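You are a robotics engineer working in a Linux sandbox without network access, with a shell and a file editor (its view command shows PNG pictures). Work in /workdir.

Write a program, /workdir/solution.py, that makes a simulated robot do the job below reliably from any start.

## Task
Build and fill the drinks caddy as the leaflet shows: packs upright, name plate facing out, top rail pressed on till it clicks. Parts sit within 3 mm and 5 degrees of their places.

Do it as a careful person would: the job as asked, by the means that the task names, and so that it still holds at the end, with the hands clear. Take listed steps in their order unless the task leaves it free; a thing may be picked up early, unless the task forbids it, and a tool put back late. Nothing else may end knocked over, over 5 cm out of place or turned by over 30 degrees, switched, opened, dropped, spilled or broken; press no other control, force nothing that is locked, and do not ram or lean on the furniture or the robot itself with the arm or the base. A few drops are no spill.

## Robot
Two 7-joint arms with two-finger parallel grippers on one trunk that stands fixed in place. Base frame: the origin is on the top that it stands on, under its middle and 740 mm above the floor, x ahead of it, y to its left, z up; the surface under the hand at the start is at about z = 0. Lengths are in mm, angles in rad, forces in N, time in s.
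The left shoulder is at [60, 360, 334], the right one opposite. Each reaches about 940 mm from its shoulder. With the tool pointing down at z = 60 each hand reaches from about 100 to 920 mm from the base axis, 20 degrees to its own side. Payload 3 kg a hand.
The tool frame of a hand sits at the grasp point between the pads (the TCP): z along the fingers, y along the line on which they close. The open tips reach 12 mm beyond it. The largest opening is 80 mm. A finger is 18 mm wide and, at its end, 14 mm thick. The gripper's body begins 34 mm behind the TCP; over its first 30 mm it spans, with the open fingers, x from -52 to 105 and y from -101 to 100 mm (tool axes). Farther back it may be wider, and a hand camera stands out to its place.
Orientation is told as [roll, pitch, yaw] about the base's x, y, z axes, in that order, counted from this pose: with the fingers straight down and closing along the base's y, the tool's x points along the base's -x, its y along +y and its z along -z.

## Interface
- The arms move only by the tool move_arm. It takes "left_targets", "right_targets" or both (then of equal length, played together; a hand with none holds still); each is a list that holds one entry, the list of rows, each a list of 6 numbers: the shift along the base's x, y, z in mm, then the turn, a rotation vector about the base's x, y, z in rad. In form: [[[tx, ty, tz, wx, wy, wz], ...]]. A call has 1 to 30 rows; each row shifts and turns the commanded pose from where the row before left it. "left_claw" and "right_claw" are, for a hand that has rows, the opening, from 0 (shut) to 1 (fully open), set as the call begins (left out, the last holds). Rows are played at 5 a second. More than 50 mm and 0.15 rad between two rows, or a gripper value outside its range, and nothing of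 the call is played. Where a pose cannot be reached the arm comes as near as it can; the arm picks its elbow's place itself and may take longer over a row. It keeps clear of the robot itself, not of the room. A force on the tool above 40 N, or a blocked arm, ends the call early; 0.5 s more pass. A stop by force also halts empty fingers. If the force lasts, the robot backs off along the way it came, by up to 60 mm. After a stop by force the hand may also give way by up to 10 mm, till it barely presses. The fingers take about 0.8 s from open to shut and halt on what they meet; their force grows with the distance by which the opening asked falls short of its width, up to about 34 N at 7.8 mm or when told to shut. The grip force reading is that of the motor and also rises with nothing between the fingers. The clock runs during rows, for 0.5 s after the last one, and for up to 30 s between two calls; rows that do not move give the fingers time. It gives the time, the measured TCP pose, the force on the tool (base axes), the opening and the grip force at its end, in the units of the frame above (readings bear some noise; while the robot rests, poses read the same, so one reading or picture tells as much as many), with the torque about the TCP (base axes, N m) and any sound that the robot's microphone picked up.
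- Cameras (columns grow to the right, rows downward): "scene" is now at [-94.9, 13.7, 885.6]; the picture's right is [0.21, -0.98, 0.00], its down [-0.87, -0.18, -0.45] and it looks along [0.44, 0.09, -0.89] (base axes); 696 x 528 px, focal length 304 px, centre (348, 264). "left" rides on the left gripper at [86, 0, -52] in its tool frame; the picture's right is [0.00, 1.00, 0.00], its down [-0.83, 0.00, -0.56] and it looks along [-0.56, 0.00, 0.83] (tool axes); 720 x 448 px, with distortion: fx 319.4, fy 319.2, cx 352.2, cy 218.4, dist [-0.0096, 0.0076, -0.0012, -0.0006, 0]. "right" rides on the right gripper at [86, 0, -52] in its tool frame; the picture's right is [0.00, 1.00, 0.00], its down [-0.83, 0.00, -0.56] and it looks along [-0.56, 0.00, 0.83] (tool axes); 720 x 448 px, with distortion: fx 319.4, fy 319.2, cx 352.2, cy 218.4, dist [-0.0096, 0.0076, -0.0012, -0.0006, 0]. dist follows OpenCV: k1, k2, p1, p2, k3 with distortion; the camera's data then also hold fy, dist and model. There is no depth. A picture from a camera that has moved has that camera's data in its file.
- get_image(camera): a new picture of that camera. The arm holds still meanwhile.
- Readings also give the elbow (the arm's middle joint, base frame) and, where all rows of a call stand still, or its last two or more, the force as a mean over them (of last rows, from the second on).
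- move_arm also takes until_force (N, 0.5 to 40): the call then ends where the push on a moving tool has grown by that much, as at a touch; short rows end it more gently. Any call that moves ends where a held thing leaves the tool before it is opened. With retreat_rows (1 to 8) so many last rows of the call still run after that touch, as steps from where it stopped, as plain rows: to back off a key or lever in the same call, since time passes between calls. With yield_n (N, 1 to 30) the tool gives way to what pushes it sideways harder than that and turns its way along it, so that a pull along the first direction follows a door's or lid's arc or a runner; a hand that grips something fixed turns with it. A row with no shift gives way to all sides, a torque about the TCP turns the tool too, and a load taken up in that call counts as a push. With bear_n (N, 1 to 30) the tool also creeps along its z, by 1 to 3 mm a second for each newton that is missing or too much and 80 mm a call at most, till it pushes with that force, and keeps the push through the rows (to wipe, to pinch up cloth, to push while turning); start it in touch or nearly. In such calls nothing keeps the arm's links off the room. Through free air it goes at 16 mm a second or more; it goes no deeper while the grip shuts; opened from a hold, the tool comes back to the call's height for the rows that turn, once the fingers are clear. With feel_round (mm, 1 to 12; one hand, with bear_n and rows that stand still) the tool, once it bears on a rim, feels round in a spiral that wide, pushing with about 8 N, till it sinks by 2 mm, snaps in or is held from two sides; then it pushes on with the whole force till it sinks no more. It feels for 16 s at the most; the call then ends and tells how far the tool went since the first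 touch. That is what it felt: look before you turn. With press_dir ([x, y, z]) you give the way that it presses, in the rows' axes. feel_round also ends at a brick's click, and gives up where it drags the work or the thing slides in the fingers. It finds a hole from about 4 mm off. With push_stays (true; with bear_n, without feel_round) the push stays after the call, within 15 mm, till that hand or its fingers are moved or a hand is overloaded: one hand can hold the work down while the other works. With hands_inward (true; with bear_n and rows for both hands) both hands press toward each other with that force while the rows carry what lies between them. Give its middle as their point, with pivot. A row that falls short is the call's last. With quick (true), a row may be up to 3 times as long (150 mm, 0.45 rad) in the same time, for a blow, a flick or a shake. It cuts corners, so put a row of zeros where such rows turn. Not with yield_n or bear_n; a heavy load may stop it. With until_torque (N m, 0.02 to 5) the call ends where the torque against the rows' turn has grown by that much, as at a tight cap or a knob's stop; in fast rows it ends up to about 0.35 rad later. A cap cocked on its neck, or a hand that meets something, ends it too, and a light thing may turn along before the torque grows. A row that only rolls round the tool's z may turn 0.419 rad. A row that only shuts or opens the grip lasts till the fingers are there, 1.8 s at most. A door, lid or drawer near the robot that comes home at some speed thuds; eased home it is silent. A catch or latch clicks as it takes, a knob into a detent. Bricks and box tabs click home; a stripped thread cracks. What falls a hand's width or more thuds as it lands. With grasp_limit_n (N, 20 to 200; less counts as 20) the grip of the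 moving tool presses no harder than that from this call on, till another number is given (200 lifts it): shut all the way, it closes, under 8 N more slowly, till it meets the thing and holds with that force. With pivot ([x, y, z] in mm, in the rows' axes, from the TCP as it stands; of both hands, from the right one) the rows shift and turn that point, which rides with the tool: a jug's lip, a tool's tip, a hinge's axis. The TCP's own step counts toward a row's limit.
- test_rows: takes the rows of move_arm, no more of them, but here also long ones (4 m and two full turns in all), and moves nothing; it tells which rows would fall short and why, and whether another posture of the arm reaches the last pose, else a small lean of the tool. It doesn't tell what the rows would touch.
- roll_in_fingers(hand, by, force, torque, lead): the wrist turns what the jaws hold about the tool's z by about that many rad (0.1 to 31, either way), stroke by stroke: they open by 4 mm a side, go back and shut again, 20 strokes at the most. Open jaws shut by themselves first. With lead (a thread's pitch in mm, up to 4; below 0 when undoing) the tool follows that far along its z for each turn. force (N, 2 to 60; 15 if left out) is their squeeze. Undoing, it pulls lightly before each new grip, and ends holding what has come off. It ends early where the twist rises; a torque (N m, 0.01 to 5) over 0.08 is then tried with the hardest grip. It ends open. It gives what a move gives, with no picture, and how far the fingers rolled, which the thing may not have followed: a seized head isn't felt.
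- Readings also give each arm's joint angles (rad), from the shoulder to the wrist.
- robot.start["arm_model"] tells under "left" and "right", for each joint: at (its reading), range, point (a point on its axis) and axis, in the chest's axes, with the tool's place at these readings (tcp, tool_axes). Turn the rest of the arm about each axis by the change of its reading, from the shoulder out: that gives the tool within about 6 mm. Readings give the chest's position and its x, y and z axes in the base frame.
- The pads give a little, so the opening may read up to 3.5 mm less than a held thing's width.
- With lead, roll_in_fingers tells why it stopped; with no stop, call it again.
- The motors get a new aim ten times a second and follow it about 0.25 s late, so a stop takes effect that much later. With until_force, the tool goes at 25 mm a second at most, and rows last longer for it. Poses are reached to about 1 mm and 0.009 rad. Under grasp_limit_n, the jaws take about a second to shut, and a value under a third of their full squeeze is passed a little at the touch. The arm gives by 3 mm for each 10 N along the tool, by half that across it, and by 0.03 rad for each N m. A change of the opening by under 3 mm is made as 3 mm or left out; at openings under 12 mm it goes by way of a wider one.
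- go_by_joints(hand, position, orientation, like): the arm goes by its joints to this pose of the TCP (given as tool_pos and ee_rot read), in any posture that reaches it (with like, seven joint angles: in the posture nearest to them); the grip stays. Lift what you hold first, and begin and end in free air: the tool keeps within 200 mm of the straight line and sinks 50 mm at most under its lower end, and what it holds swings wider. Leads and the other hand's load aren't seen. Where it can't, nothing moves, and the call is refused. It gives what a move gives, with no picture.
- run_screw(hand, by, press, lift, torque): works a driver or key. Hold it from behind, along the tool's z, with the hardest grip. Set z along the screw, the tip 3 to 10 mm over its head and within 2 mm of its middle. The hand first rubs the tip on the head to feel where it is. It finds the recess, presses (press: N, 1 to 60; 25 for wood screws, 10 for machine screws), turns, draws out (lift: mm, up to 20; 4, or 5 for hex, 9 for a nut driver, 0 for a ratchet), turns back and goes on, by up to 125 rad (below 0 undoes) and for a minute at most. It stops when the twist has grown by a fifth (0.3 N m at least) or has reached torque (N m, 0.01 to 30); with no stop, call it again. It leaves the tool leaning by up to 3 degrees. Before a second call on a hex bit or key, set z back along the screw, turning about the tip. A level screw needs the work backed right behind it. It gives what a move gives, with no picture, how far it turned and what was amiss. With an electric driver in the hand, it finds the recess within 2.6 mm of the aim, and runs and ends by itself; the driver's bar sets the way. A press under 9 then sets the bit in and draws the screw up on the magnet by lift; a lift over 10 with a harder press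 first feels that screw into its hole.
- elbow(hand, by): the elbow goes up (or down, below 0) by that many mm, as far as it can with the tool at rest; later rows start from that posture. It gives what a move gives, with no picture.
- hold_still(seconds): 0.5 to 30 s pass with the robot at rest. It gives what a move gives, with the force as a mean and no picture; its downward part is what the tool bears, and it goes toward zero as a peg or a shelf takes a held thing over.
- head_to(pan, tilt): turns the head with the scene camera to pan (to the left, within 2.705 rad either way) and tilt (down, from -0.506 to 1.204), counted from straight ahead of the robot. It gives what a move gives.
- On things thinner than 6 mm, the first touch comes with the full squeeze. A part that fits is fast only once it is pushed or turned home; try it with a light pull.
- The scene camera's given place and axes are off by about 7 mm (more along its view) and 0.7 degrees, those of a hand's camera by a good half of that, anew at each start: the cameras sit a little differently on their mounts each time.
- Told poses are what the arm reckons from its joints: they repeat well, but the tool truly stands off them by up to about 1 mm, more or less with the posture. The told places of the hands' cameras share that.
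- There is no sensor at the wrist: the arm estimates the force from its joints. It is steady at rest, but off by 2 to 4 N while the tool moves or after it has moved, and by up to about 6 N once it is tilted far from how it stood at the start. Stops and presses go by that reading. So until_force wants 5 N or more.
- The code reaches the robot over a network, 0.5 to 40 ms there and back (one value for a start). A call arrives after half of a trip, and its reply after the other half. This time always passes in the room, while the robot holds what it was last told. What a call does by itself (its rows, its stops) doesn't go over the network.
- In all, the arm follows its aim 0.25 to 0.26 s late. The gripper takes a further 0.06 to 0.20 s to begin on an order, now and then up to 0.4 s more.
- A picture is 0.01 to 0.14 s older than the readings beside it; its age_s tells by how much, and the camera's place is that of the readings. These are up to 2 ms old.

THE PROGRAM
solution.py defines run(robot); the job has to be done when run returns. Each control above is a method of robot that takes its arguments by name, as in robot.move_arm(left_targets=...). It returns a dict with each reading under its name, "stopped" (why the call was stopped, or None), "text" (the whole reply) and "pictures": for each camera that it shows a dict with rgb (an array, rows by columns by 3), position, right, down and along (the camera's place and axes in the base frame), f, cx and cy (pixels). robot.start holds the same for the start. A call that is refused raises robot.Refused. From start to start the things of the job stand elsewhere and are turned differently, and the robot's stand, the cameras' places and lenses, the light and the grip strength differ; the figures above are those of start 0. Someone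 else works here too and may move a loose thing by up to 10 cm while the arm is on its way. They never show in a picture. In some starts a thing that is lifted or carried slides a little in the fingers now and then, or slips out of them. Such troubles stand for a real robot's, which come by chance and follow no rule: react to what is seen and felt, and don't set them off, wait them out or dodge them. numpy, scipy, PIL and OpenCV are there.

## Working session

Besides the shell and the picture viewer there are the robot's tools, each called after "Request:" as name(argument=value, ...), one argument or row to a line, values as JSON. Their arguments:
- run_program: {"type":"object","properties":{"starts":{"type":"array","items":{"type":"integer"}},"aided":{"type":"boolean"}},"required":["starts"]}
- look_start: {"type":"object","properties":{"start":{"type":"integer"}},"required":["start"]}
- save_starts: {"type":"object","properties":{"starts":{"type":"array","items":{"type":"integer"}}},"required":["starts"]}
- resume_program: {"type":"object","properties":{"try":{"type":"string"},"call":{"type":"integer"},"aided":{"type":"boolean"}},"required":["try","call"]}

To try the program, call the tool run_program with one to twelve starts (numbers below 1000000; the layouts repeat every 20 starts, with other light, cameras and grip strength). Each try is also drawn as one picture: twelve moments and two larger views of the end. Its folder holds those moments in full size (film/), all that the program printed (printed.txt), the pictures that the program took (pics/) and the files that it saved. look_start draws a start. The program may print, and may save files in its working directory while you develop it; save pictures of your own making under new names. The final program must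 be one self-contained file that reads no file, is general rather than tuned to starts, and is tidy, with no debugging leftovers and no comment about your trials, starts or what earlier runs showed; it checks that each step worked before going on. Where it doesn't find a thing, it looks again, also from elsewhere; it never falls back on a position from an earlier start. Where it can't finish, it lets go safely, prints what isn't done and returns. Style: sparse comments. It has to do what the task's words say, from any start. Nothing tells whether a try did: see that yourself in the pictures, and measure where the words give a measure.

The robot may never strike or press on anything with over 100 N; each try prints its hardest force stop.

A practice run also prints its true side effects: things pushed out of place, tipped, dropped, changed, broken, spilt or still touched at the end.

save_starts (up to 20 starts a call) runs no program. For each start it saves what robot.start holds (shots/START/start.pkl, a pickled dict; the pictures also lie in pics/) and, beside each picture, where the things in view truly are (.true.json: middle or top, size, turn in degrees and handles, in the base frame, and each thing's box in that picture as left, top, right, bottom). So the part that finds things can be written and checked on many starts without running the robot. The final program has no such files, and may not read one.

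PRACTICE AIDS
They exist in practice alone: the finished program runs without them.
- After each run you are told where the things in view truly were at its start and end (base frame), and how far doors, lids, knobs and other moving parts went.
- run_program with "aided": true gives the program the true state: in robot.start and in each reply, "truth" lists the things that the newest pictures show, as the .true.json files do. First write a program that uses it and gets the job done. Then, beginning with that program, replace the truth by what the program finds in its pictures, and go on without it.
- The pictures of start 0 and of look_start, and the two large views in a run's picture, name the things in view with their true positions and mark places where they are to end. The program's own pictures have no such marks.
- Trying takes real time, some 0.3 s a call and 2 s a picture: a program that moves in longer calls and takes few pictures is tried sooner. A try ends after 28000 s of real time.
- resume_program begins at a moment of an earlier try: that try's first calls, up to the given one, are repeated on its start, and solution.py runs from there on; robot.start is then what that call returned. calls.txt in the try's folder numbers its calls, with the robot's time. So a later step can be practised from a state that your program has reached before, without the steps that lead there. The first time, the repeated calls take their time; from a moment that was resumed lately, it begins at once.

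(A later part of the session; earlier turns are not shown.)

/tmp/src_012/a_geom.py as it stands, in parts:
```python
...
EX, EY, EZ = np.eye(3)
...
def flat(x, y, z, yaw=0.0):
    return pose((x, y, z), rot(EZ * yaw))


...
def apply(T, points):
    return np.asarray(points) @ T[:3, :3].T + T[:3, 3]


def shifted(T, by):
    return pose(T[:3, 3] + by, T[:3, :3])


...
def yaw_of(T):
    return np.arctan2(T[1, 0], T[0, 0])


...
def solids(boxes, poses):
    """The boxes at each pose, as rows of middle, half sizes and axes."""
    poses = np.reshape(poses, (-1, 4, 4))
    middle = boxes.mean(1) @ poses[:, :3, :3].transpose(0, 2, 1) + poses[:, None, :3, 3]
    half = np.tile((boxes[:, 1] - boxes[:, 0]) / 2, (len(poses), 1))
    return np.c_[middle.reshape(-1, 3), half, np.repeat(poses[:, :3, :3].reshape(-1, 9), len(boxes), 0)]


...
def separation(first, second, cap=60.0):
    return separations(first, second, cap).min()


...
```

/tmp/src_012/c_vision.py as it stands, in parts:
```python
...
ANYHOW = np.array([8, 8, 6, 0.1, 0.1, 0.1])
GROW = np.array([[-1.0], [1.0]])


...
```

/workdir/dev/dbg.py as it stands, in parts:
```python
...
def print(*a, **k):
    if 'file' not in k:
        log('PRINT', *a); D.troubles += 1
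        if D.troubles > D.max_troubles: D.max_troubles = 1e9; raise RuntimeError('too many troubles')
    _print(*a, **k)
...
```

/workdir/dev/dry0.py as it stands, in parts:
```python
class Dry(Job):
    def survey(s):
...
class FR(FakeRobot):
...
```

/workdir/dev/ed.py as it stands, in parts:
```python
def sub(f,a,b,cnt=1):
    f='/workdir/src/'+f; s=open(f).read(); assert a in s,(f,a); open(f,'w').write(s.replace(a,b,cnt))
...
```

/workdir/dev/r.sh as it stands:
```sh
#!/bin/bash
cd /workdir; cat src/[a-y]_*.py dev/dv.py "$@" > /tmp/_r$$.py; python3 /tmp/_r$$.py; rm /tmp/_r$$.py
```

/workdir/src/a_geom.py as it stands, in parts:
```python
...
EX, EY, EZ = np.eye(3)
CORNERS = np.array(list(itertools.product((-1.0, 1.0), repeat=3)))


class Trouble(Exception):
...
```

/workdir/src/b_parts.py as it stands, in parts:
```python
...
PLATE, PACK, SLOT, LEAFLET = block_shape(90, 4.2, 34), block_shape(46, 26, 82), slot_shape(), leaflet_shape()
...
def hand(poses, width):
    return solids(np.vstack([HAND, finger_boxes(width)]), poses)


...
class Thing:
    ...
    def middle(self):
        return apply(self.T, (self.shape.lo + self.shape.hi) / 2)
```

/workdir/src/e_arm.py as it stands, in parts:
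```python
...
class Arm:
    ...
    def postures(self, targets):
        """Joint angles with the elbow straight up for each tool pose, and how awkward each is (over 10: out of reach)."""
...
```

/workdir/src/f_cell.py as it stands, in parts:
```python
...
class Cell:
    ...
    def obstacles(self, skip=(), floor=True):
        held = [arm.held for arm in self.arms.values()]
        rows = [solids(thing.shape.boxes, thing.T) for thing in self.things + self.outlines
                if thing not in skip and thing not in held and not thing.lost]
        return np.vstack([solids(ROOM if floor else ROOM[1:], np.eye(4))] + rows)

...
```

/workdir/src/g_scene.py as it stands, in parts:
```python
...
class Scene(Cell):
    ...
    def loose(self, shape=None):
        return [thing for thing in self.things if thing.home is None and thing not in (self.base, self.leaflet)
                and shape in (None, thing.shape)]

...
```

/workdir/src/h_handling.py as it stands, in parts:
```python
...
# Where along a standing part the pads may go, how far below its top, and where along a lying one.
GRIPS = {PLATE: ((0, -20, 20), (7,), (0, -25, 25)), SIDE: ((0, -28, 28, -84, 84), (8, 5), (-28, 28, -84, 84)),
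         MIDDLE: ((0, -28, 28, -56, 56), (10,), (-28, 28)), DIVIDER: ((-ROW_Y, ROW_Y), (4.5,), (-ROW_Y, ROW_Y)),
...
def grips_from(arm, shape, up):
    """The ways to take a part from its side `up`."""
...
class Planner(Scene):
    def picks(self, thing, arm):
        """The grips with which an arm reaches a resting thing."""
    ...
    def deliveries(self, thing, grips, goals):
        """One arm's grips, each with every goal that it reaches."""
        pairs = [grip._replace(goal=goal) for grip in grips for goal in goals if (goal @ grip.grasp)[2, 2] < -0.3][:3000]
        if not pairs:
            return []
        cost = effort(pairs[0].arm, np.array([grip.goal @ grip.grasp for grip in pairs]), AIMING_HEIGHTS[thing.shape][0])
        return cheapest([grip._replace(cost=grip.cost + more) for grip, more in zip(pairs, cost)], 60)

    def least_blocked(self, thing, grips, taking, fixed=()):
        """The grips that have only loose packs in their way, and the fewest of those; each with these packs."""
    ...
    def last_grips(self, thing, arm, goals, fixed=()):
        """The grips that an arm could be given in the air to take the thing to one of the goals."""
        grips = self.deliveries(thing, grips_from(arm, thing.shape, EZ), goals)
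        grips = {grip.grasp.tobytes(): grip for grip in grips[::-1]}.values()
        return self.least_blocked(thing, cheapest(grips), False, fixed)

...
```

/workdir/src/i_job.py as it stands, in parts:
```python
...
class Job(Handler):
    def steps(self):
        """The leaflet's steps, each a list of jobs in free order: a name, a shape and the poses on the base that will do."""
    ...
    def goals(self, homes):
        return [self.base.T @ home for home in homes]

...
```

```bash
cd /workdir; cat dev/dbg.py dev/fake.py dev/dry0.py dev/dry.py dev/ed.py dev/om.py dev/rv.py dev/dv.py
```

```text
# ======== debugging wrapper
import json, time, pickle, base64, zlib, traceback, io
np.set_printoptions(precision=2, suppress=True, linewidth=200)
class D:
    calls = 0; t = 0; pics = 0; truth = {}; t0 = time.time(); n = 0; depth = 0; stop_after = None; state = None; overlays = True; troubles = 0; max_troubles = 5
_log = open('log.txt', 'w')
def log(*a):
    print('[%d %.0fs r%.0f]' % (D.calls, D.t, time.time() - D.t0), *a, file=_log, flush=True)
def P(T): return np.r_[T[:3, 3], np.degrees(Rotation.from_matrix(T[:3, :3]).as_euler('xyz'))].round(1) if T is not None else None
def G(A, B):
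    g = gap(A, B); return np.r_[g[:3], np.degrees(g[3:])].round(2)
_print = print
def print(*a, **k):
    if 'file' not in k:
        log('PRINT', *a); D.troubles += 1
        if D.troubles > D.max_troubles: D.max_troubles = 1e9; raise RuntimeError('too many troubles')
    _print(*a, **k)
class Spy:
    def __init__(s, r): s._r = r; s.start = r.start; s.Refused = r.Refused
    def __getattr__(s, name):
        f = getattr(s._r, name)
        def g(*a, **k):
            rep = f(*a, **k); D.calls += 1; D.t = rep.get('time_s', D.t)
            if name == 'get_image':
                D.pics += 1; tr = rep.get('truth')
                if tr: D.truth = tr if isinstance(tr, list) else tr['things']
            else:
                h = 'left' if 'left_targets' in k or k.get('hand') == 'left' else 'right'
                rows = k.get(h + '_targets', [[]])[0]
                extra = [l for l in rep['text'].split('\n') if not l.startswith(('left_', 'right_', 'time_s', 'chest', 'head pan', 'truth', 'stopped in', 'left joints', 'right joints'))]
                log('   ', name, h[0], len(rows), {a: (round(b, 2) if isinstance(b, float) else b) for a, b in k.items() if 'targets' not in a}, 'p', rep[h + '_tool_pos'], 'F', rep[h + '_force'], 'w', rep[h + '_width'], 'gf', rep[h + '_finger_force'], 'STOP %s' % rep['stopped'].replace('the force on the tool changed by as much as was asked', 'touch').split('; the commanded')[0][8:] if rep['stopped'] else '', ' | '.join(extra)[:300])
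            return rep
        return g
def _draw(v, items, screens=()):
    sc = 1.5; im = (255 * (v.rgb / 255) ** 0.8).astype(np.uint8); im = cv2.resize(im, None, fx=sc, fy=sc, interpolation=cv2.INTER_CUBIC)
    for shape, T in items:
        E = Edges(v, shape, T, 4, screens)
        if not E.count: continue
        off, r = E.match(1.5); ed = shape.outline(apply(inv(T), v.camera[:3, 3]))
        for k, o, rr in zip(E.index, off, r):
            uv = (v.project(apply(T, ed[k, :6].reshape(2, 3))) + .5) * sc - .5
            col = (0, 255, 0) if abs(o) < 0.7 and rr > .3 else (255, 255, 0) if abs(o) < 1.5 and rr > .3 else (255, 0, 0)
            m = uv.mean(0); uv = m + (uv - m) * 0.5
            cv2.line(im, tuple((uv[0] * 16).astype(int)), tuple((uv[1] * 16).astype(int)), col, 1, cv2.LINE_AA, 4)
    return np.ascontiguousarray(im[::-1, ::-1])
def overlay(tag, v, items, screens=()):
    if D.overlays: cv2.imwrite('o%03d_%s.jpg' % (getattr(v, 'pic', 0), tag.replace(' ', '')), _draw(v, items, screens)[..., ::-1], [1, 85])
def nearest(thing, T=None):
    T = thing.T if T is None else T
    if not D.truth: return ''
    c = apply(T, (thing.shape.lo + thing.shape.hi) / 2); t = min(D.truth, key=lambda t: norm(c - t['centre']))
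    return 'truth %s %s d=%s yaw %s tilt %s' % (t['name'], t['centre'], (c - t['centre']).round(1), t.get('yaw'), t.get('tilt'))
SHAPES = {k: v for k, v in list(globals().items()) if isinstance(v, Shape)}
class Pk(pickle.Pickler):
    def persistent_id(s, o):
        if isinstance(o, Spy): return 'robot'
        if isinstance(o, Shape):
            for k, v in SHAPES.items():
                if v is o: return k
        if isinstance(o, View): return 'view'
    def reducer_override(s, o):
        if isinstance(o, type) and globals().get(o.__name__) is o and o.__name__ in ('Job', 'Arm', 'Thing', 'Shape', 'Grip'): return eval, (o.__name__,)
        return NotImplemented
class Unpk(pickle.Unpickler):
    def persistent_load(s, k): return s.robot if k == 'robot' else None if k == 'view' else SHAPES[k]
    def find_class(s, m, n): return (lambda name: globals()[name]) if n == 'eval' else super().find_class(m, n)
def dump(o, name):
    b = io.BytesIO(); Pk(b).dump(o); open(name, 'wb').write(b.getvalue())
def wrapm(cls, name):
    def deco(f):
        if hasattr(cls, name):
            orig = getattr(cls, name); setattr(cls, name, lambda s, *a, **k: f(orig, s, *a, **k))
    return deco
@wrapm(Arm, 'rows')
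def _(o, s, *a, **k):
    r = o(s, *a, **k); log('      lag', G(s.aim, s.T)); return r
_views = {}
@wrapm(Arm, 'look')
def _(o, s):
    v = o(s); v.pic = D.pics; D.last = v
    _views[v.pic] = dict(side=s.side, mount=s.mount, mount_error=s.mount_error, width=s.width, doubt=s.doubt, held=s.held and s.held.name, grasp=s.grasp, call=D.calls, truth=D.truth,
        things=[(t.name, [k for k, x in SHAPES.items() if x is t.shape][0], t.T, t.home, t.lost) for t in D.job.things])
    return v
@wrapm(Job, 'spot')
def _(o, s, views, thing, *a, **k):
    before = thing.T; r = o(s, views, thing, *a, **k)
    log('spot', thing.name, 'pic', views[0].pic, r, 'sup %.2f' % support(views, s.looks_of(thing), thing.T, s.screens(thing)), P(thing.T), 'moved', G(before, thing.T), nearest(thing))
    overlay('spot_' + thing.name, views[0], [(s.looks_of(thing), thing.T)], s.screens(thing))
    return r
@wrapm(Job, 'feel_grasp')
def _(o, s, arm, view, *a, **k):
    before = arm.grasp; r = o(s, arm, view, *a, **k); T = view.tool @ inv(arm.grasp)
    log('grasp', arm.held.name, 'pic', view.pic, r, 'sup %.2f' % support([view], arm.held.shape, T), 'change in tool', G(inv(before), inv(arm.grasp)), 'at', P(T), nearest(arm.held, T))
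    overlay('grasp_' + arm.held.name, view, [(arm.held.shape, T)])
    return r
@wrapm(Job, 'take')
def _(o, s, thing, grip, *a, **k):
    log('TAKE', thing.name, grip.arm.side, P(thing.T), 'grasp', P(grip.grasp), 'goal', P(grip.goal)); r = o(s, thing, grip, *a, **k); log('taken', r); return r
@wrapm(Job, 'let_go')
def _(o, s, arm, *a, **k):
    if arm.held: log('let go', arm.held.name, 'on base', P(inv(s.base.T) @ arm.T @ inv(arm.grasp)))
    return o(s, arm, *a, **k)
@wrapm(Job, 'align')
def _(o, s, arm, target, *a, **k):
    log('align from', G(arm.T, target)); r = o(s, arm, target, *a, **k); log('align to', G(arm.T, target)); return r
@wrapm(Job, 'creep')
def _(o, s, arm, *a, **k):
    r = o(s, arm, *a, **k); log('crept to', P(inv(s.base.T) @ arm.T @ inv(arm.grasp))); return r
@wrapm(Job, 'check')
def _(o, s, arm, thing, home):
    try: o(s, arm, thing, home)
    finally: log('CHECKED', thing.name, thing.home is not None, nearest(thing)); overlay('check_' + thing.name, D.last, [(thing.shape, thing.T)], s.screens(thing))
@wrapm(Job, 'survey')
def _(o, s):
    o(s)
    for t in s.things: log('found', t.name, P(t.T))
    for a in s.arms.values(): log('mount', a.side, G(np.eye(4), a.mount_error))
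@wrapm(Job, 'easiest')
def _(o, s, *a):
    D.n += 1; dump(s, 'state_%04d.pkl' % D.calls); dump(_views, 'views.pkl')
    if D.stop_after is not None and D.n > D.stop_after: raise Trouble('debug stop')
    r = o(s, *a); log('=== INSTALL', r[1].name); return r
@wrapm(Job, '__init__')
def _(o, s, robot):
    D.job = s
    if D.state:
        u = Unpk(io.BytesIO(zlib.decompress(base64.b64decode(D.state)))); u.robot = robot; old = u.load(); s.__dict__.update(old.__dict__)
        s.survey = lambda: None; todo = s.todo; s.steps = lambda: todo
        type(s).survey = lambda s: None; type(s).steps = lambda s: todo; del s.survey, s.steps
    else: o(s, robot)
_run = run
def run(robot):
    try: _run(Spy(robot))
    except Exception:
        log(traceback.format_exc()); _print(traceback.format_exc()[-600:])
    dump(_views, 'views.pkl'); log('END')
class FakeRobot:
    class Refused(Exception): pass
    def __init__(s,n):
        s.start=pickle.load(open(f'shots/{n}/start.pkl','rb')); s.state=dict(s.start); s.rows=0
        s.start['truth']=json.load(open(f'shots/{n}/pics/000_scene.true.json'))['things']
    def move_arm(s,**k):
        for h in ('left','right'):
            if h+'_targets' in k:
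                T=pose(s.state[h+'_tool_pos'],Rotation.from_euler('xyz',s.state[h+'_ee_rot']).as_matrix()@DOWN)
                for r in k[h+'_targets'][0]:
                    assert norm(np.array(r[:3]))<=50 and norm(np.array(r[3:]))<=.15,r
                    T=nudged(T,np.array(r)); s.rows+=1
                s.state[h+'_tool_pos']=T[:3,3]; s.state[h+'_ee_rot']=Rotation.from_matrix(T[:3,:3]@DOWN).as_euler('xyz')
        return s.state
    def get_image(s,camera): return s.start
class Dry(Job):
    def survey(s):
        n=s.n; T=json.load(open(f'shots/{n}/pics/000_scene.true.json'))['things']
        sh={'caddy':BASE,'long':SIDE,'thick':MIDDLE,'dark':DIVIDER,'name':PLATE}; nm={'long':'long side','thick':'middle wall','dark':'divider','name':'name plate'}
        for t in T:
            k=t['name'].split()[0]; c=t['centre']; yaw=np.radians(t['yaw'])
            if k=='caddy': s.base.T=flat(c[0],c[1],0,yaw); s.things.append(s.base)
            elif k in sh: s.things.append(Thing(nm[k],sh[k],flat(c[0],c[1],10,yaw+PI/2*(k=='dark'))))
            elif k in TINTS:
                if t['tilt']<10: R=rot(EZ*yaw)
                elif c[2]==23 and t['tilt']==90: R=rot(EZ*(yaw+PI/2*s.alt))@rot(EY*PI/2*s.flip)
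                else: R=rot(EZ*yaw)@rot(EX*np.radians(t['tilt'])*(s.flip if t['tilt']>85 else 1))
                s.things.append(Thing(k,PACK,pose(c-R@(0,0,41),R)))
        m=s.loose(MIDDLE)[0]; s.things.append(Thing('top rail',RAIL,m.T@flat(0,70*np.sign(m.T[0,1]),0)))
        dy=-100*(n in (2,5,6,18)); s.leaflet.T=leaning(492,180+dy); s.things.append(s.leaflet); s.outlines=s.trays()
        for k,spots in (('chai',[(380,-89),(420,-100),(460,-20),(410,50),(520,-420)]),('malt',[(446,-17),(420,40),(500,-380),(450,-400)])):
            if k not in [t.name for t in s.things]:
                for x,y in spots:
                    U=flat(x,y+dy,10,-PI/2)
                    if not overlaps(PACK,U,s.screens(),-1+1e-3): break
                s.things.append(Thing(k,PACK,U))
    def spot(s,*a): return True
    def feel_grasp(s,*a): return 1
    def hand_over(s,giver,goals):
        th=giver.held; Job.hand_over(s,giver,goals); s.log.append('<H%d,%d>'%(giver.meet,s.other(giver).postures([s.other(giver).T])[1][0]))
    def let_go(s,arm,*a):
        arm.meet=arm.postures([arm.T])[1][0]; Job.let_go(s,arm,*a)
    def close_on(s,thing,grip,away):
        s.robot.w=grip.width; return Job.close_on(s,thing,grip,away)
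    def face_plate(s,*a): pass
    def press(s,arm,goal): arm.shift(-EZ*10)
    def check(s,arm,thing,home): thing.home,thing.T=home,s.base.T@home
    def take(s,thing,grip):
        r=Job.take(s,thing,grip); a=thing.T@grip.grasp
        s.log.append('%s%s(%.1f%s;c%.0f)'%(thing.name[:3],'' if grip.arm.side=='right' else '/L',np.arccos(-a[2,2]*.99999),',x%d'%grip.grasp[0,3] if abs(grip.grasp[0,3])>24 else '',grip.cost))
        return r
    def set_down(s,grip):
        s.log.append('>aside' if grip.goal[2,2]>.9 else '>lying'); Job.set_down(s,grip)
    def insert(s,arm,home,i):
        b=s.base.T@home@arm.grasp; s.log.append('>%.1f;%d '%(np.arccos(-b[2,2]*.99999),arm.postures([b])[1][0])); Job.insert(s,arm,home,i)
class FR(FakeRobot):
    def move_arm(s,**k):
        for h in ('left','right'):
            if h+'_claw' in k: s.state[h+'_width']=k[h+'_claw']*80 or s.w-1
        return FakeRobot.move_arm(s,**k)
Arm.look=lambda s:None

snap=lambda views,shape,T,*a,**k:T
fit=lambda views,shape,T,*a,**k:T
support=lambda *a,**k:1
for n in eval(os.environ.get('N','range(20)')):
    t0=time.time(); r=FR(n); j=Dry(r); j.n=n; j.log=[]; j.alt=0; j.flip=int(os.environ.get('F',1))
    try: j.work(); j.finish()
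    except Trouble as e: print('FAIL',e)
    print(n,'rows',r.rows,'%.0fs'%(time.time()-t0),''.join(j.log),flush=True)
def sub(f,a,b,cnt=1):
    f='/workdir/src/'+f; s=open(f).read(); assert a in s,(f,a); open(f,'w').write(s.replace(a,b,cnt))
def between(f,a,b,new):
    f='/workdir/src/'+f; s=open(f).read(); i=s.index(a); j=s.index(b,i+1) if b else len(s); open(f,'w').write(s[:i]+new+s[j:])
import sys,glob
from PIL import Image, ImageDraw
import argparse
a=argparse.ArgumentParser(); a.add_argument('dir'); a.add_argument('ids',nargs='*'); a.add_argument('-c',type=int,default=2); a.add_argument('-s',type=float,default=1); a.add_argument('-b',default=None)
a=a.parse_args(); ims=[]
for i in a.ids:
    for f in sorted(glob.glob(f'{a.dir}/o{int(i):03d}_*.jpg')):
        im=Image.open(f)
        if a.b: im=im.crop(eval(a.b))
        im=im.resize((int(im.width*a.s),int(im.height*a.s)),Image.LANCZOS); ImageDraw.Draw(im).text((3,3),f.split('/')[-1],fill=(255,255,0)); ims.append(im)
w,h=ims[0].size; M=Image.new('RGB',(w*a.c,h*((len(ims)+a.c-1)//a.c)))
for i,im in enumerate(ims): M.paste(im,((i%a.c)*w,(i//a.c)*h))
M.save('v/m.png')
import io
SHAPES={k:v for k,v in list(globals().items()) if isinstance(v,Shape)}
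class Unpk(pickle.Unpickler):
    def persistent_load(s,k): return None if k in('robot','view') else SHAPES[k]
    def find_class(s,m,n): return (lambda name: globals()[name]) if n=='eval' else super().find_class(m,n)
class Run:
    def __init__(s,d):
        s.d=d; s.V=Unpk(open(d+'/views.pkl','rb')).load(); s.files=[f for f in sorted(glob.glob(d+'/pics/*_[lr]*.png'),key=lambda f:int(os.path.basename(f).split('_')[0])) if '/000_' not in f]
    def view(s,k,late=False):
        v=s.V[k]; a=FakeArm.__new__(FakeArm); a.__dict__.update(v)
        if late:
            w=[x for x in s.V.values() if x['side']==v['side']][-1]; a.mount_error=w['mount_error']; a.doubt=0
        V=View(loadpic(s.files[k-1]),a); V.info=v; return V
    def things(s,k): return [(n,SHAPES[sh] if isinstance(sh,str) else sh,T,home,lost) for n,sh,T,home,lost in s.V[k]['things']]
    def truth(s,k,name): return [t for t in s.V[k]['truth'] if name in t['name']]
def P(T): return np.r_[T[:3, 3], np.degrees(Rotation.from_matrix(T[:3, :3]).as_euler('xyz'))].round(1)
import json,glob,os,sys,pickle,time
from PIL import Image
np.set_printoptions(precision=3,suppress=True,linewidth=170)
class FakeArm:
    def __init__(s,start,hand):
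        p=start['pictures'][hand]
        ax=Rotation.from_matrix(np.array([p[k] for k in ('right','down','along')]).T).as_matrix()
        tool=pose(start[hand+'_tool_pos'],Rotation.from_euler('xyz',start[hand+'_ee_rot']).as_matrix()@np.diag([-1.,1,-1]))
        s.mount=inv(tool)@pose(p['position'],ax); s.mount_error=np.eye(4); s.width=80.; s.doubt=6.; s.name=hand
def loadpic(f):
    d=json.load(open(f.replace('.png','.json'))); d['rgb']=np.array(Image.open(f).convert('RGB')); return d
def getview(run,i,arms,width=80):
    f=glob.glob(f'{run}/pics/{i:03d}_[lr]*.png')[0]; h=f.split('_')[-1][:-4]
    arms[h].width=width
    v=View(loadpic(f),arms[h]); v.file=f; return v
def draw(v,items,scale=2,screens=(),gamma=0.8,crop=None):
    im=(255*(v.rgb/255)**gamma).astype(np.uint8); im=cv2.resize(im,None,fx=scale,fy=scale,interpolation=cv2.INTER_CUBIC)
    for shape,T in items:
        E=Edges(v,shape,T,4,screens)
        if not E.count: continue
        off,r=E.match(1.5); ed=shape.outline(apply(inv(T),v.camera[:3,3]))
        for k,o,rr in zip(E.index,off,r):
            uv=(v.project(apply(T,ed[k,:6].reshape(2,3)))+.5)*scale-.5
            col=(0,255,0) if abs(o)<0.7 and rr>.3 else (255,255,0) if abs(o)<1.5 and rr>.3 else (255,0,0)
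            m=uv.mean(0); uv=m+(uv-m)*0.6
            cv2.line(im,tuple((uv[0]*16).astype(int)),tuple((uv[1]*16).astype(int)),col,1,cv2.LINE_AA,4)
    return np.ascontiguousarray(im[::-1,::-1])
def save(ims,f='v/a.png',cols=2):
    h=max(i.shape[0] for i in ims); w=max(i.shape[1] for i in ims)
    M=np.zeros((h*((len(ims)+cols-1)//cols),w*cols,3),np.uint8)
    for k,i in enumerate(ims): M[(k//cols)*h:(k//cols)*h+i.shape[0],(k%cols)*w:(k%cols)*w+i.shape[1]]=i
    Image.fromarray(M).save(f)
```

```bash
cd /workdir; cat > /tmp/t.py <<'E'
Arm.look=lambda s:None
for n in (1,7):
    r=FR(n); j=Dry(r); j.n=n; j.log=[]; j.alt=0; j.flip=1
    j.survey()
    p=j.loose(PLATE)[0]; goals=j.goals([flat(0,PLATE_Y,GROOVE_FLOOR)])
    print(n,'plate',p.T[:3,3],np.degrees(yaw_of(p.T)),'base',j.base.T[:3,3],np.degrees(yaw_of(j.base.T)))
    for arm in j.arms.values():
        pk=j.picks(p,arm); d=j.deliveries(p,pk,goals); lb=j.least_blocked(p,d,True); last=j.last_grips(p,arm,goals)
        print(arm.side,len(pk),len(d),len(lb),len(last), [round(g.cost,1) for g in pk[:5]], [round(g.cost,1) for g in d[:5]])
E
OMP_NUM_THREADS=1 dev/r.sh dev/fake.py dev/dry0.py /tmp/t.py
```

```text
1 plate [ 318. -195.   10.] -90.0 base [289. 185.   0.] -89.0
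left 10 0 0 14 [np.float64(1.5), np.float64(1.7), np.float64(3.0), np.float64(3.1), np.float64(3.4)] []
right 18 0 0 2 [np.float64(0.6), np.float64(0.7), np.float64(1.4), np.float64(1.4), np.float64(1.4)] []
7 plate [ 315. -189.   10.] -88.0 base [242. 185.   0.] -87.0
left 9 0 0 14 [np.float64(1.4), np.float64(1.7), np.float64(2.9), np.float64(2.9), np.float64(3.0)] []
right 18 0 0 1 [np.float64(0.6), np.float64(0.7), np.float64(1.4), np.float64(1.4), np.float64(1.4)] []
```

View /workdir/start0/pics/000_scene.png

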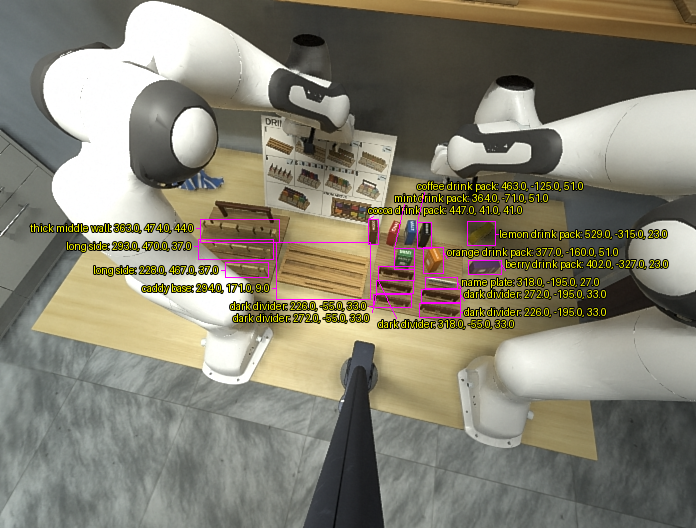

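```bash
cd /workdir; cat > /tmp/t.py <<'E'
Arm.look=lambda s:None
def PP(T): return np.r_[T[:3,3], np.degrees(np.arctan2(T[0,2],-T[2,2])), np.sign(T[1,1])].round(0)
for n in (1,7):
    r=FR(n); j=Dry(r); j.n=n; j.log=[]; j.alt=0; j.flip=1
    j.survey()
    p=j.loose(PLATE)[0]; goals=j.goals([flat(0,PLATE_Y,GROOVE_FLOOR)])
    for arm in j.arms.values():
        gr=grips_from(arm,PLATE,EZ); obst=j.obstacles([p,*j.loose(PACK)])
        for g in gr:
            if abs(g.grasp[0,3])>1: continue
            a=p.T@g.grasp; b=goals[0]@g.grasp
            print(n,arm.side,PP(g.grasp),'pick',[round(arm.postures([shifted(a,EZ*z)])[1][0],1) for z in (0,60)],'free %.1f'%separation(hand(shifted(a,2*EZ),g.width+12),obst,8),'put',[round(arm.postures([shifted(b,EZ*z)])[1][0],1) for z in (0,110)],arm.postures([b])[0][0].round(2))
E
OMP_NUM_THREADS=1 dev/r.sh dev/fake.py dev/dry0.py /tmp/t.py | head -40
```

```text
1 left [ 0.  0. 27.  0.  1.] pick [np.float64(1.5), np.float64(1.5)] free 7.9 put [np.float64(100.0), np.float64(100.0)] [ 0.81  0.14  0.    3.14 -0.   -0.14 -0.74]
1 left [ 0.  0. 27. 11.  1.] pick [np.float64(0.8), np.float64(0.4)] free -2.8 put [np.float64(2.8), np.float64(100.0)] [ 1.01  0.18  0.    2.87  2.22  0.13 -2.76]
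1 left [  0.   0.  27. -11.   1.] pick [np.float64(100.0), np.float64(100.0)] free 7.9 put [np.float64(1.7), np.float64(1.7)] [ 0.69  0.11  0.    3.01 -0.79  0.22 -0.08]
1 left [ 0.  0. 27. 22.  1.] pick [np.float64(3.0), np.float64(1.5)] free -21.0 put [np.float64(1.5), np.float64(100.0)] [ 0.87  0.13  0.    2.93  2.29  0.32 -2.97]
1 left [  0.   0.  27. -22.   1.] pick [np.float64(100.0), np.float64(100.0)] free 7.2 put [np.float64(0.3), np.float64(0.6)] [ 0.83  0.12  0.    2.94 -0.61  0.44 -0.12]
1 left [ 0.  0. 27. 34.  1.] pick [np.float64(3.2), np.float64(2.8)] free -21.0 put [np.float64(1.7), np.float64(100.0)] [ 0.68  0.11  0.    3.    2.23  0.58 -3.1 ]
1 left [  0.   0.  27. -34.   1.] pick [np.float64(100.0), np.float64(100.0)] free -0.2 put [np.float64(0.1), np.float64(0.0)] [ 0.95  0.2   0.    2.82 -0.52  0.71 -0.11]
1 left [ 0.  0. 27. 46.  1.] pick [np.float64(1.2), np.float64(1.2)] free -22.0 put [np.float64(1.8), np.float64(100.0)] [ 0.48  0.16  0.    3.03  2.11  0.83 -3.21]
1 left [  0.   0.  27. -46.   1.] pick [np.float64(100.0), np.float64(100.0)] free -7.7 put [np.float64(0.0), np.float64(0.0)] [ 1.02  0.3   0.    2.7  -0.47  0.93 -0.09]
1 left [ 0.  0. 27.  0. -1.] pick [np.float64(3.4), np.float64(3.4)] free 7.9 put [np.float64(100.0), np.float64(100.0)] [ 0.81  0.14  0.    3.14 -0.   -0.14 -3.89]
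1 left [  0.   0.  27. -11.  -1.] pick [np.float64(100.0), np.float64(100.0)] free 7.9 put [np.float64(1.7), np.float64(100.0)] [ 0.69  0.11  0.    3.01 -0.79  0.22 -3.22]
1 left [ 0.  0. 27. 11. -1.] pick [np.float64(100.0), np.float64(100.0)] free 7.9 put [np.float64(2.8), np.float64(100.0)] [1.01 0.18 0.   2.87 2.22 0.13 0.38]
1 left [  0.   0.  27. -22.  -1.] pick [np.float64(100.0), np.float64(100.0)] free 7.2 put [np.float64(0.3), np.float64(2.1)] [ 0.83  0.12  0.    2.94 -0.61  0.44 -3.27]
1 left [ 0.  0. 27. 22. -1.] pick [np.float64(3.0), np.float64(3.6)] free 7.2 put [np.float64(1.5), np.float64(100.0)] [0.87 0.13 0.   2.93 2.29 0.32 0.17]
1 left [  0.   0.  27. -34.  -1.] pick [np.float64(100.0), np.float64(100.0)] free -0.2 put [np.float64(0.1), np.float64(0.5)] [ 0.95  0.2   0.    2.82 -0.52  0.71 -3.25]
1 left [ 0.  0. 27. 34. -1.] pick [np.float64(3.2), np.float64(2.8)] free -0.2 put [np.float64(1.7), np.float64(100.0)] [0.68 0.11 0.   3.   2.23 0.58 0.04]
1 left [  0.   0.  27. -46.  -1.] pick [np.float64(100.0), np.float64(100.0)] free -12.0 put [np.float64(0.0), np.float64(0.2)] [ 1.02  0.3   0.    2.7  -0.47  0.93 -3.23]
1 left [ 0.  0. 27. 46. -1.] pick [np.float64(1.2), np.float64(1.2)] free -7.7 put [np.float64(1.8), np.float64(100.0)] [ 0.48  0.16  0.    3.03  2.11  0.83 -0.07]
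1 right [ 0.  0. 27.  0.  1.] pick [np.float64(100.0), np.float64(100.0)] free 7.9 put [np.float64(100.0), np.float64(100.0)] [ 1.27  0.57  0.    2.12  0.    0.45 -3.46]
1 right [ 0.  0. 27. 11.  1.] pick [np.float64(1.5), np.float64(100.0)] free -2.8 put [np.float64(100.0), np.float64(100.0)] [ 1.28  0.63  0.    1.97 -0.09  0.74 -3.38]
1 right [  0.   0.  27. -11.   1.] pick [np.float64(2.1), np.float64(1.9)] free 7.9 put [np.float64(100.0), np.float64(100.0)] [ 1.3   0.56  0.    2.23  0.34  0.17 -3.76]
1 right [ 0.  0. 27. 22.  1.] pick [np.float64(0.5), np.float64(100.0)] free -21.0 put [np.float64(100.0), np.float64(100.0)] [ 1.3   0.7   0.    1.81 -0.13  1.   -3.34]
1 right [  0.   0.  27. -22.   1.] pick [np.float64(0.9), np.float64(1.0)] free 7.2 put [np.float64(100.0), np.float64(100.0)] [1.4  0.59 0.   2.16 1.33 0.07 1.64]
1 right [ 0.  0. 27. 34.  1.] pick [np.float64(0.2), np.float64(0.9)] free -21.0 put [np.float64(100.0), np.float64(100.0)] [ 1.32  0.83  0.    1.57 -0.15  1.32 -3.33]
1 right [  0.   0.  27. -34.   1.] pick [np.float64(0.7), np.float64(0.8)] free -0.2 put [np.float64(100.0), np.float64(100.0)] [1.34 0.59 0.   2.07 2.24 0.18 0.69]
1 right [ 0.  0. 27. 46.  1.] pick [np.float64(0.1), np.float64(0.4)] free -22.0 put [np.float64(100.0), np.float64(100.0)] [ 1.34  0.99  0.    1.32 -0.18  1.62 -3.33]
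1 right [  0.   0.  27. -46.   1.] pick [np.float64(0.7), np.float64(0.8)] free -7.7 put [np.float64(3.1), np.float64(3.4)] [1.27 0.57 0.   2.14 2.54 0.41 0.33]
1 right [ 0.  0. 27.  0. -1.] pick [np.float64(100.0), np.float64(1.4)] free 7.9 put [np.float64(100.0), np.float64(100.0)] [ 1.27  0.57  0.    2.12  0.    0.45 -0.32]
1 right [  0.   0.  27. -11.  -1.] pick [np.float64(2.1), np.float64(1.9)] free 7.9 put [np.float64(100.0), np.float64(100.0)] [ 1.3   0.56  0.    2.23  0.34  0.17 -0.62]
1 right [ 0.  0. 27. 11. -1.] pick [np.float64(0.6), np.float64(0.2)] free 7.9 put [np.float64(100.0), np.float64(100.0)] [ 1.28  0.63  0.    1.97 -0.09  0.74 -0.23]
1 right [  0.   0.  27. -22.  -1.] pick [np.float64(0.9), np.float64(1.0)] free 7.2 put [np.float64(100.0), np.float64(2.9)] [ 1.4   0.59  0.    2.16  1.33  0.07 -1.5 ]
1 right [ 0.  0. 27. 22. -1.] pick [np.float64(0.1), np.float64(0.1)] free 7.2 put [np.float64(100.0), np.float64(100.0)] [ 1.3   0.7   0.    1.81 -0.13  1.   -0.2 ]
1 right [  0.   0.  27. -34.  -1.] pick [np.float64(0.7), np.float64(0.8)] free -0.2 put [np.float64(100.0), np.float64(100.0)] [ 1.34  0.59  0.    2.07  2.24  0.18 -2.45]
1 right [ 0.  0. 27. 34. -1.] pick [np.float64(0.1), np.float64(0.1)] free -0.2 put [np.float64(100.0), np.float64(100.0)] [ 1.32  0.83  0.    1.57 -0.15  1.32 -0.18]
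1 right [  0.   0.  27. -46.  -1.] pick [np.float64(0.7), np.float64(0.8)] free -12.0 put [np.float64(3.1), np.float64(3.4)] [ 1.27  0.57  0.    2.14  2.54  0.41 -2.81]
1 right [ 0.  0. 27. 46. -1.] pick [np.float64(0.1), np.float64(0.1)] free -7.7 put [np.float64(100.0), np.float64(100.0)] [ 1.34  0.99  0.    1.32 -0.18  1.62 -0.19]
7 left [ 0.  0. 27.  0.  1.] pick [np.float64(1.4), np.float64(1.4)] free 7.9 put [np.float64(100.0), np.float64(100.0)] [ 0.97  0.13  0.    3.21  0.   -0.2  -0.55]
7 left [ 0.  0. 27. 11.  1.] pick [np.float64(1.0), np.float64(0.4)] free -2.8 put [np.float64(3.2), np.float64(100.0)] [ 1.14  0.16  0.    2.9   2.53  0.13 -2.91]
7 left [  0.   0.  27. -11.   1.] pick [np.float64(100.0), np.float64(100.0)] free 7.9 put [np.float64(2.7), np.float64(100.0)] [ 0.82  0.08  0.    3.08 -0.76  0.19  0.06]
7 left [ 0.  0. 27. 22.  1.] pick [np.float64(3.3), np.float64(1.7)] free -20.1 put [np.float64(2.1), np.float64(100.0)] [ 1.01  0.1   0.    2.99  2.56  0.33 -3.06]Exception ignored on flushing sys.stdout:
BrokenPipeError: [Errno 32] Broken pipe
```

```bash
cd /workdir; ls /tmp/src_012; sed -n 1,75p /tmp/src_012/h_handling.py; diff /tmp/src_012/e_arm.py src/e_arm.py; grep -h -A0 "TAKE name" runs/*/log.txt | head -20; ls runs
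```

```text
a_geom.py
b_parts.py
c_vision.py
d_search.py
e_arm.py
f_cell.py
g_scene.py
h_handling.py
i_job.py


# ---------------------------------------------------------------- taking and setting down

# Where along a standing part the pads may go, and how far below its top.
GRIPS = {PLATE: ((0, -20, 20), (7,)), SIDE: ((-28, 28, -84, 84), (8, 5)), MIDDLE: ((-28, 28, -56, 56, -104, 104), (10,)),
         DIVIDER: ((-ROW_Y, ROW_Y), (8,)), RAIL: ((0, -25, 25), (7.5,)), PACK: ((0,), (8, 3))}
LYING_GRIPS = ((-28, -14, 0, 14, 28), (11, 6, 2))
TILTS = (0, -0.2, 0.2, -0.38, 0.38, -0.6, 0.6, -0.8, 0.8)
OPEN_BY, LET_GO_BY, HOVER = 12.0, 3.0, 40.0
# How far above its place a part is when the pictures for aiming are taken.
AIMING_HEIGHTS = {PLATE: (110, 17), SIDE: (130, 17), MIDDLE: (130, 17), DIVIDER: (70,), PACK: (92,), RAIL: (48,)}

Grip = namedtuple("Grip", "arm grasp width goal")


def upward(T):
    """The axis of a resting thing that points most nearly up, in its own axes."""
    k = np.abs(T[2, :3]).argmax()
    return np.eye(3)[k] * np.sign(T[2, k])


def grasps(thing):
    """Tool poses in the thing's axes that take it from above, each with the width between the pads and a penalty."""
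    shape, up = thing.shape, upward(thing.T)
    middle, size = (shape.lo + shape.hi) / 2, shape.hi - shape.lo
    top = middle + up * ((shape.edges[:, :3] - middle) @ up).max()
    offsets, depths = GRIPS[shape] if up[2] else LYING_GRIPS
    for across in np.eye(3)[(up == 0) & (size < 60)]:
        frame = pose(top, np.c_[np.cross(across, up), across, up])
        for x, depth, yaw, tilt in itertools.product(offsets, depths, (0, PI), TILTS):
            penalty = (x / 60) ** 2 + 0.1 * max(8 - depth, 0) + abs(across[0] * up[2])
            yield frame @ pose((x, 0, -depth), pointing(yaw, tilt)), size @ across, penalty


class Handler(Scene):
    def grips(self, thing, goals, arms):
        """The grips that reach both the thing and one of the goals, the most comfortable first."""
        G, widths, penalties = (np.array(column) for column in zip(*grasps(thing)))
        picks, obstacles = thing.T @ G, self.obstacles(self.loose(PACK))
        free = np.array([separation(hand(T, width + OPEN_BY), obstacles, 8) for T, width in zip(picks, widths)])
        found = []
        for arm in arms:
            def effort(poses, lift=60):
                raised = poses + np.outer((0, 0, lift, 0), (0, 0, 0, 1))
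                return np.maximum(arm.postures(poses)[1], arm.postures(raised)[1]) + 2 * np.arccos(-poses[:, 2, 2].clip(-1, 1)) ** 2

            cost = effort(picks) + penalties + (8 - free) / 5 + 1.5 * (arm.side in self.parked)
            able = [k for k in np.argsort(cost) if cost[k] < 20 and free[k] > 2]
            pairs = [(k, goal) for k in able for goal in goals if (goal @ G[k])[2, 2] < -0.3][:3000]
            if pairs:
                total = cost[[k for k, _ in pairs]] + effort(np.array([goal @ G[k] for k, goal in pairs]), AIMING_HEIGHTS[thing.shape][0])
                found += [(c, Grip(arm, G[k], widths[k], goal)) for c, (k, goal) in zip(total, pairs) if c < 30]
        return [grip for _, grip in sorted(found, key=lambda item: item[0])]

    def blockers(self, thing, grip, packs, fixed):
        """The loose packs that stand in the way of a grip, or None if something else does."""
        taking, leaving = (hand([T @ grip.grasp, shifted(T @ grip.grasp, EZ * HOVER)], grip.width + by)
                           for T, by in ((thing.T, OPEN_BY), (grip.goal, LET_GO_BY)))
        load = solids(thing.shape.boxes, shifted(grip.goal, EZ * 20))
        if separation(taking, fixed) < 2 or separation(leaving, fixed) < 0.5:
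            return None
        return [pack for pack, solid in packs if separation(np.vstack([taking, leaving, load]), solid) < 3.5]

    def choose(self, thing, goals):
        """The best grip that has the fewest packs in its way, and those packs."""
        others = [pack for pack in self.loose(PACK) if pack is not thing and not pack.lost]
        packs, fixed = [(pack, solids(PACK.boxes, pack.T)) for pack in others], self.obstacles([thing, *others])
        best = None, None
        for grip in self.grips(thing, goals, self.arms.values())[:400]:
            blocking = self.blockers(thing, grip, packs, fixed)
            if blocking is not None and (best[0] is None or len(blocking) < len(best[1])):
                best = grip, blocking
                if not blocking:
                    break
115a116,120
>     def bulk(self, poses):
>         """The solids of the hand, as it is and as it is told to open, and of its load at these tool poses."""
>         load = [solids(self.held.shape.boxes, np.array(poses) @ inv(self.grasp))] if self.held else []
>         return [hand(poses, self.width), hand(poses, self.opening), *load]
> 
[111 219s r317] TAKE name plate left [ 318.  -293.5   11.     0.1    0.    90.5] grasp [  0.    0.   27.  180.  -21.8  -0. ] goal [241.2  15.5  10.4  -0.    0.   -5.5]
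--
[67 137s r198] TAKE name plate right [ 318.4 -194.    10.4    0.2    0.    90. ] grasp [ 20.    0.   27.  180.  -11.5 180. ] goal [376.4 220.3   9.8   0.1   0.  129.7]
--
[71 144s r207] TAKE name plate right [ 318.7 -193.6   10.7    0.2    0.    90. ] grasp [  0.    0.   27.  180.  -21.8 180. ] goal [376.4 220.3   9.8   0.1   0.  129.7]
--
[57 114s r213] TAKE name plate left [ 316.9 -196.2   10.8    0.     0.    89.8] grasp [-20.    0.   27.  180.  -21.8  -0. ] goal [258.7 255.1  10.2   0.   -0.  178.2]
--
[58 123s r224] TAKE name plate right [ 316.3 -195.7   10.9    0.1   -0.    89.9] grasp [ 20.    0.   27.  180.  -11.5 180. ] goal [ 295.2  268.8   10.1    0.     0.  -176.8]
--
[72 165s r290] TAKE name plate left [ 314.9 -295.    10.7    0.2   -0.    90.3] grasp [ 20.    0.   27.  180.  -21.8  -0. ] goal [238.5  13.7  10.4  -0.    0.   -5.6]
--
[72 145s r264] TAKE name plate right [ 319.6 -195.5   10.5    0.1    0.    90. ] grasp [ 20.    0.   27.  180.  -11.5 180. ] goal [377.3 218.3   9.8   0.    0.1 129.7]
--
[71 151s r238] TAKE name plate right [ 318.7 -193.9   10.6   -0.1   -0.   -89.9] grasp [-20.    0.   27.  180.  -11.5  -0. ] goal [376.4 220.3   9.8   0.1  -0.  129.8]
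--
[59 126s r196] TAKE name plate right [ 314.4 -198.7   10.7   -0.    -0.   -90.4] grasp [ 20.    0.   27.  180.   11.5  -0. ] goal [257.6 189.2  10.2   0.2   0.1 -96.3]
--
[104 206s r333] TAKE name plate right [ 317.1 -195.9   10.5   -0.1   -0.   -90. ] grasp [ 20.    0.   27.  180.   11.5  -0. ] goal [235.6 177.1   9.9   0.1   0.  -88.2]
--
002_start13
003_start0
004_start0
005_start0
006_start0
007_start101
007_start102
007_start103
007_start104
007_start105
007_start113
008_start22
008_start24
009_start28
009_start30
009_start42
009_start44
010_start0
010_start1
011_start24
011_start31
011_start34
012_start24
012_start30
012_start31
013_start24
014_start24
```

```bash
cd /workdir; cat > /tmp/t.py <<'E'
Arm.look=lambda s:None
snap=lambda views,shape,T,*a,**k:T
fit=lambda views,shape,T,*a,**k:T
support=lambda *a,**k:1
def PP(T): return np.r_[T[:3,3], np.degrees(np.arccos(-T[2,2]*.999999)), T[1,1]].round(0)
for n in (4,):
    r=FR(n); j=Dry(r); j.n=n; j.log=[]; j.alt=0; j.flip=1
    j.survey()
    for step in j.steps()[:6]:
        for name,shape,homes in step:
            if name=='cocoa': hs=homes; continue
            t=[t for t in j.loose(shape) if t.name==name][0]; t.home=homes[0]; t.T=j.base.T@homes[0]
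    p=j.loose(PACK)[0]; goals=j.goals(hs)
    obst=j.obstacles([p])
    for arm in j.arms.values():
        for g in grips_from(arm,PACK,EZ):
            if g.width>30: continue
            b=goals[0]@g.grasp
            print(arm.side,PP(g.grasp),'free %.1f'%separation(hand(b,g.width+3),obst,8),'put',[float(round(arm.postures([shifted(b,EZ*z)])[1][0],1)) for z in (0,92)])
E
OMP_NUM_THREADS=1 dev/r.sh dev/fake.py dev/dry0.py /tmp/t.py | grep right
```

```text
right [ 0.  0. 72.  0.  1.] free -3.0 put [0.0, 0.0]
right [ 0.  0. 72. 11.  1.] free -3.5 put [0.0, 0.0]
right [ 0.  0. 72. 11.  1.] free -3.5 put [0.8, 0.8]
right [ 0.  0. 72. 22.  1.] free -3.5 put [0.1, 0.1]
right [ 0.  0. 72. 22.  1.] free -3.5 put [100.0, 100.0]
right [ 0.  0. 72. 34.  1.] free -16.9 put [0.2, 0.2]
right [ 0.  0. 72. 34.  1.] free -11.9 put [100.0, 100.0]
right [ 0.  0. 72. 46.  1.] free -27.6 put [0.3, 0.2]
right [ 0.  0. 72. 46.  1.] free -24.3 put [100.0, 100.0]
right [ 0.  0. 72.  0. -1.] free -3.0 put [1.0, 1.0]
right [ 0.  0. 72. 11. -1.] free -3.5 put [100.0, 100.0]
right [ 0.  0. 72. 11. -1.] free -3.5 put [0.0, 0.0]
right [ 0.  0. 72. 22. -1.] free -15.9 put [100.0, 100.0]
right [ 0.  0. 72. 22. -1.] free -3.5 put [0.1, 0.1]
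right [ 0.  0. 72. 34. -1.] free -31.0 put [100.0, 100.0]
right [ 0.  0. 72. 34. -1.] free -11.9 put [0.2, 0.2]
right [ 0.  0. 72. 46. -1.] free -31.0 put [100.0, 100.0]
right [ 0.  0. 72. 46. -1.] free -24.3 put [0.3, 0.2]
right [ 0.  0. 77.  0.  1.] free 1.5 put [0.0, 0.0]
right [ 0.  0. 77. 11.  1.] free -0.1 put [0.0, 0.0]
right [ 0.  0. 77. 11.  1.] free -0.1 put [0.8, 0.8]
right [ 0.  0. 77. 22.  1.] free -2.2 put [0.1, 0.1]
right [ 0.  0. 77. 22.  1.] free -2.2 put [100.0, 100.0]
right [ 0.  0. 77. 34.  1.] free -12.7 put [0.2, 0.2]
right [ 0.  0. 77. 34.  1.] free -6.9 put [100.0, 100.0]
right [ 0.  0. 77. 46.  1.] free -24.2 put [0.3, 0.2]
right [ 0.  0. 77. 46.  1.] free -19.3 put [100.0, 100.0]
right [ 0.  0. 77.  0. -1.] free 1.5 put [1.0, 1.0]
right [ 0.  0. 77. 11. -1.] free -0.1 put [100.0, 100.0]
right [ 0.  0. 77. 11. -1.] free -0.1 put [0.0, 0.0]
right [ 0.  0. 77. 22. -1.] free -10.9 put [100.0, 100.0]
right [ 0.  0. 77. 22. -1.] free -2.2 put [0.1, 0.1]
right [ 0.  0. 77. 34. -1.] free -31.0 put [100.0, 100.0]
right [ 0.  0. 77. 34. -1.] free -6.9 put [0.2, 0.2]
right [ 0.  0. 77. 46. -1.] free -31.0 put [100.0, 100.0]
right [ 0.  0. 77. 46. -1.] free -19.3 put [0.3, 0.2]
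```

```bash
cd /workdir; cat > /tmp/e.py <<'E'
from ed import *
sub('f_cell.py','''        rows = [solids(thing.shape.boxes, thing.T) for thing in self.things + self.outlines
''','''        rows = [solids(thing.boxes, thing.T) for thing in self.things + self.outlines
''')
sub('b_parts.py','''        return apply(self.T, (self.shape.lo + self.shape.hi) / 2)
''','''        return apply(self.T, (self.shape.lo + self.shape.hi) / 2)

    @property
    def boxes(self):
        """The room that it claims. A pack in its cell yields a little to a finger's back."""
        return self.shape.boxes - GROW * EY * 4.2 * (self.shape is PACK and self.home is not None)
''')
sub('c_vision.py','GROW = np.array([[-1.0], [1.0]])\n','')
sub('a_geom.py','CORNERS = np.array(list(itertools.product((-1.0, 1.0), repeat=3)))\n','CORNERS = np.array(list(itertools.product((-1.0, 1.0), repeat=3)))\nGROW = np.array([[-1.0], [1.0]])\n')
sub('h_handling.py','PLATE: ((0, -20, 20), (7,), (0, -25, 25))','PLATE: ((0, -16, 16, -32, 32), (7, 3), (0, -25, 25))')
E
PYTHONPATH=dev python3 /tmp/e.py
(OMP_NUM_THREADS=1 N="(4,1)" dev/r.sh dev/fake.py dev/dry0.py dev/dry.py > /tmp/d1.txt 2>&1 &) ; OMP_NUM_THREADS=1 N="(7,0)" dev/r.sh dev/fake.py dev/dry0.py dev/dry.py; sleep 5; cat /tmp/d1.txt
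```

```text
orange: no grip suits it
orange: no grip suits it
orange: no grip suits it
orange: no grip suits it
orange: no grip suits it
orange: no grip suits it
orange: no grip suits it
orange: no grip suits it
FAIL the orange would not go in
7 rows 3596 73s nam(0.8,x32;c7)>0.8;2 lon/L(0.6;c3)>0.6;0 lon/L(0.2,x-28;c3)>0.2;1 mid/L(0.2;c3)>0.2;1 div(0.4;c3)>0.4;0 div(0.4;c2)>0.4;0 div(0.2;c3)>0.2;0 cha(0.2;c0)>asidediv/L(0.4;c4)>0.4;0 min/L(0.6;c2)>asidediv/L(0.4;c5)>0.4;1 cha/L(0.2;c1)>0.2;0 mal/L(0.2;c1)>0.2;0 ber/L(0.6;c6)>1.0;0 cof(0.2;c7)<H0,0>>0.4;0 coc/L(0.4;c2)>0.4;1 min/L(0.8;c4)>0.8;0 ora/L(0.0;c0)>asideora/L(0.0;c0)>asideora/L(0.0;c0)>asideora/L(0.0;c0)>asideora/L(0.0;c0)>asideora/L(0.0;c0)>asideora/L(0.0;c0)>asideora/L(0.0;c0)>asideora/L(0.0;c0)>asideora/L(0.0;c0)>asideora/L(0.0;c0)>asideora/L(0.0;c0)>asideora/L(0.0;c0)>asideora/L(0.0;c0)>asideora/L(0.0;c0)>asideora/L(0.0;c0)>asideora/L(0.0;c0)>asideora/L(0.0;c0)>asideora/L(0.0;c0)>asideora/L(0.0;c0)>asideora/L(0.0;c0)>asideora/L(0.0;c0)>asideora/L(0.0;c0)>asideora/L(0.0;c0)>aside
0 rows 1853 40s nam(0.8,x32;c6)>0.8;1 lon/L(0.4;c3)>0.4;0 lon/L(0.4,x-84;c4)>0.4;0 mid/L(0.2;c2)>0.2;0 div(0.4;c3)>0.4;0 div(0.4;c2)>0.4;0 div(0.4;c2)>0.4;0 div(0.2;c3)>0.2;0 div(0.4;c2)>0.4;0 cof(0.2;c1)>0.2;0 cha(0.0;c1)>0.0;0 mal(0.0;c1)>0.0;0 ber(0.4;c6)<H0,0>>0.4;0 ora/L(0.4;c2)>0.4;0 coc/L(0.4;c1)>0.4;0 min/L(0.2;c1)>0.2;0 lem(0.2;c6)<H0,0>>0.2;0 top/L(0.2;c1)>0.2;0 
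4 rows 2056 43s coc/L(0.0;c0)>asidecof/L(0.2;c0)>asidenam(0.4;c2)>0.4;0 lon/L(0.6;c3)>0.6;0 lon/L(0.2;c2)>0.2;0 mid/L(0.2;c1)>0.2;0 div/L(0.2;c3)>0.2;1 div(0.4;c3)>0.4;0 div(0.4;c2)>0.4;0 min(0.0;c0)>asidediv(0.2;c1)>0.2;0 div/L(0.4;c6)>0.4;1 mal/L(0.4;c2)>0.4;0 cha/L(0.2;c0)>0.2;0 cof/L(0.2;c0)>0.2;0 lem/L(0.2;c0)>asideber/L(0.2;c1)>0.2;0 min/L(0.4;c1)>0.4;0 lem/L(0.2;c0)>0.2;0 coc/L(0.2;c0)>0.2;0 ora/L(0.0;c1)>0.0;0 top/L(0.2;c0)>0.2;0 
1 rows 2035 46s ber/L(0.2;c0)>asidenam(0.8,x32;c8)>0.8;1 lon/L(0.6;c3)>0.6;0 lon/L(0.2;c3)>0.2;1 mid/L(0.2;c2)>0.2;0 div/L(0.4;c3)>0.4;0 div(0.4;c3)>0.4;0 div(0.4;c2)>0.4;0 div(0.2;c1)>0.2;0 div(0.4;c2)>0.4;0 ber/L(0.4;c3)>0.4;0 cof/L(0.2;c1)>0.2;0 cha/L(0.2;c0)>0.2;0 mal/L(0.2;c1)>0.2;0 coc/L(0.4;c1)>0.4;0 min/L(0.2;c1)>0.2;0 lem(0.2;c6)<H0,0>>0.2;0 ora(0.0;c8)<H0,0>>0.4;1 top/L(0.2;c1)>0.2;0 
```

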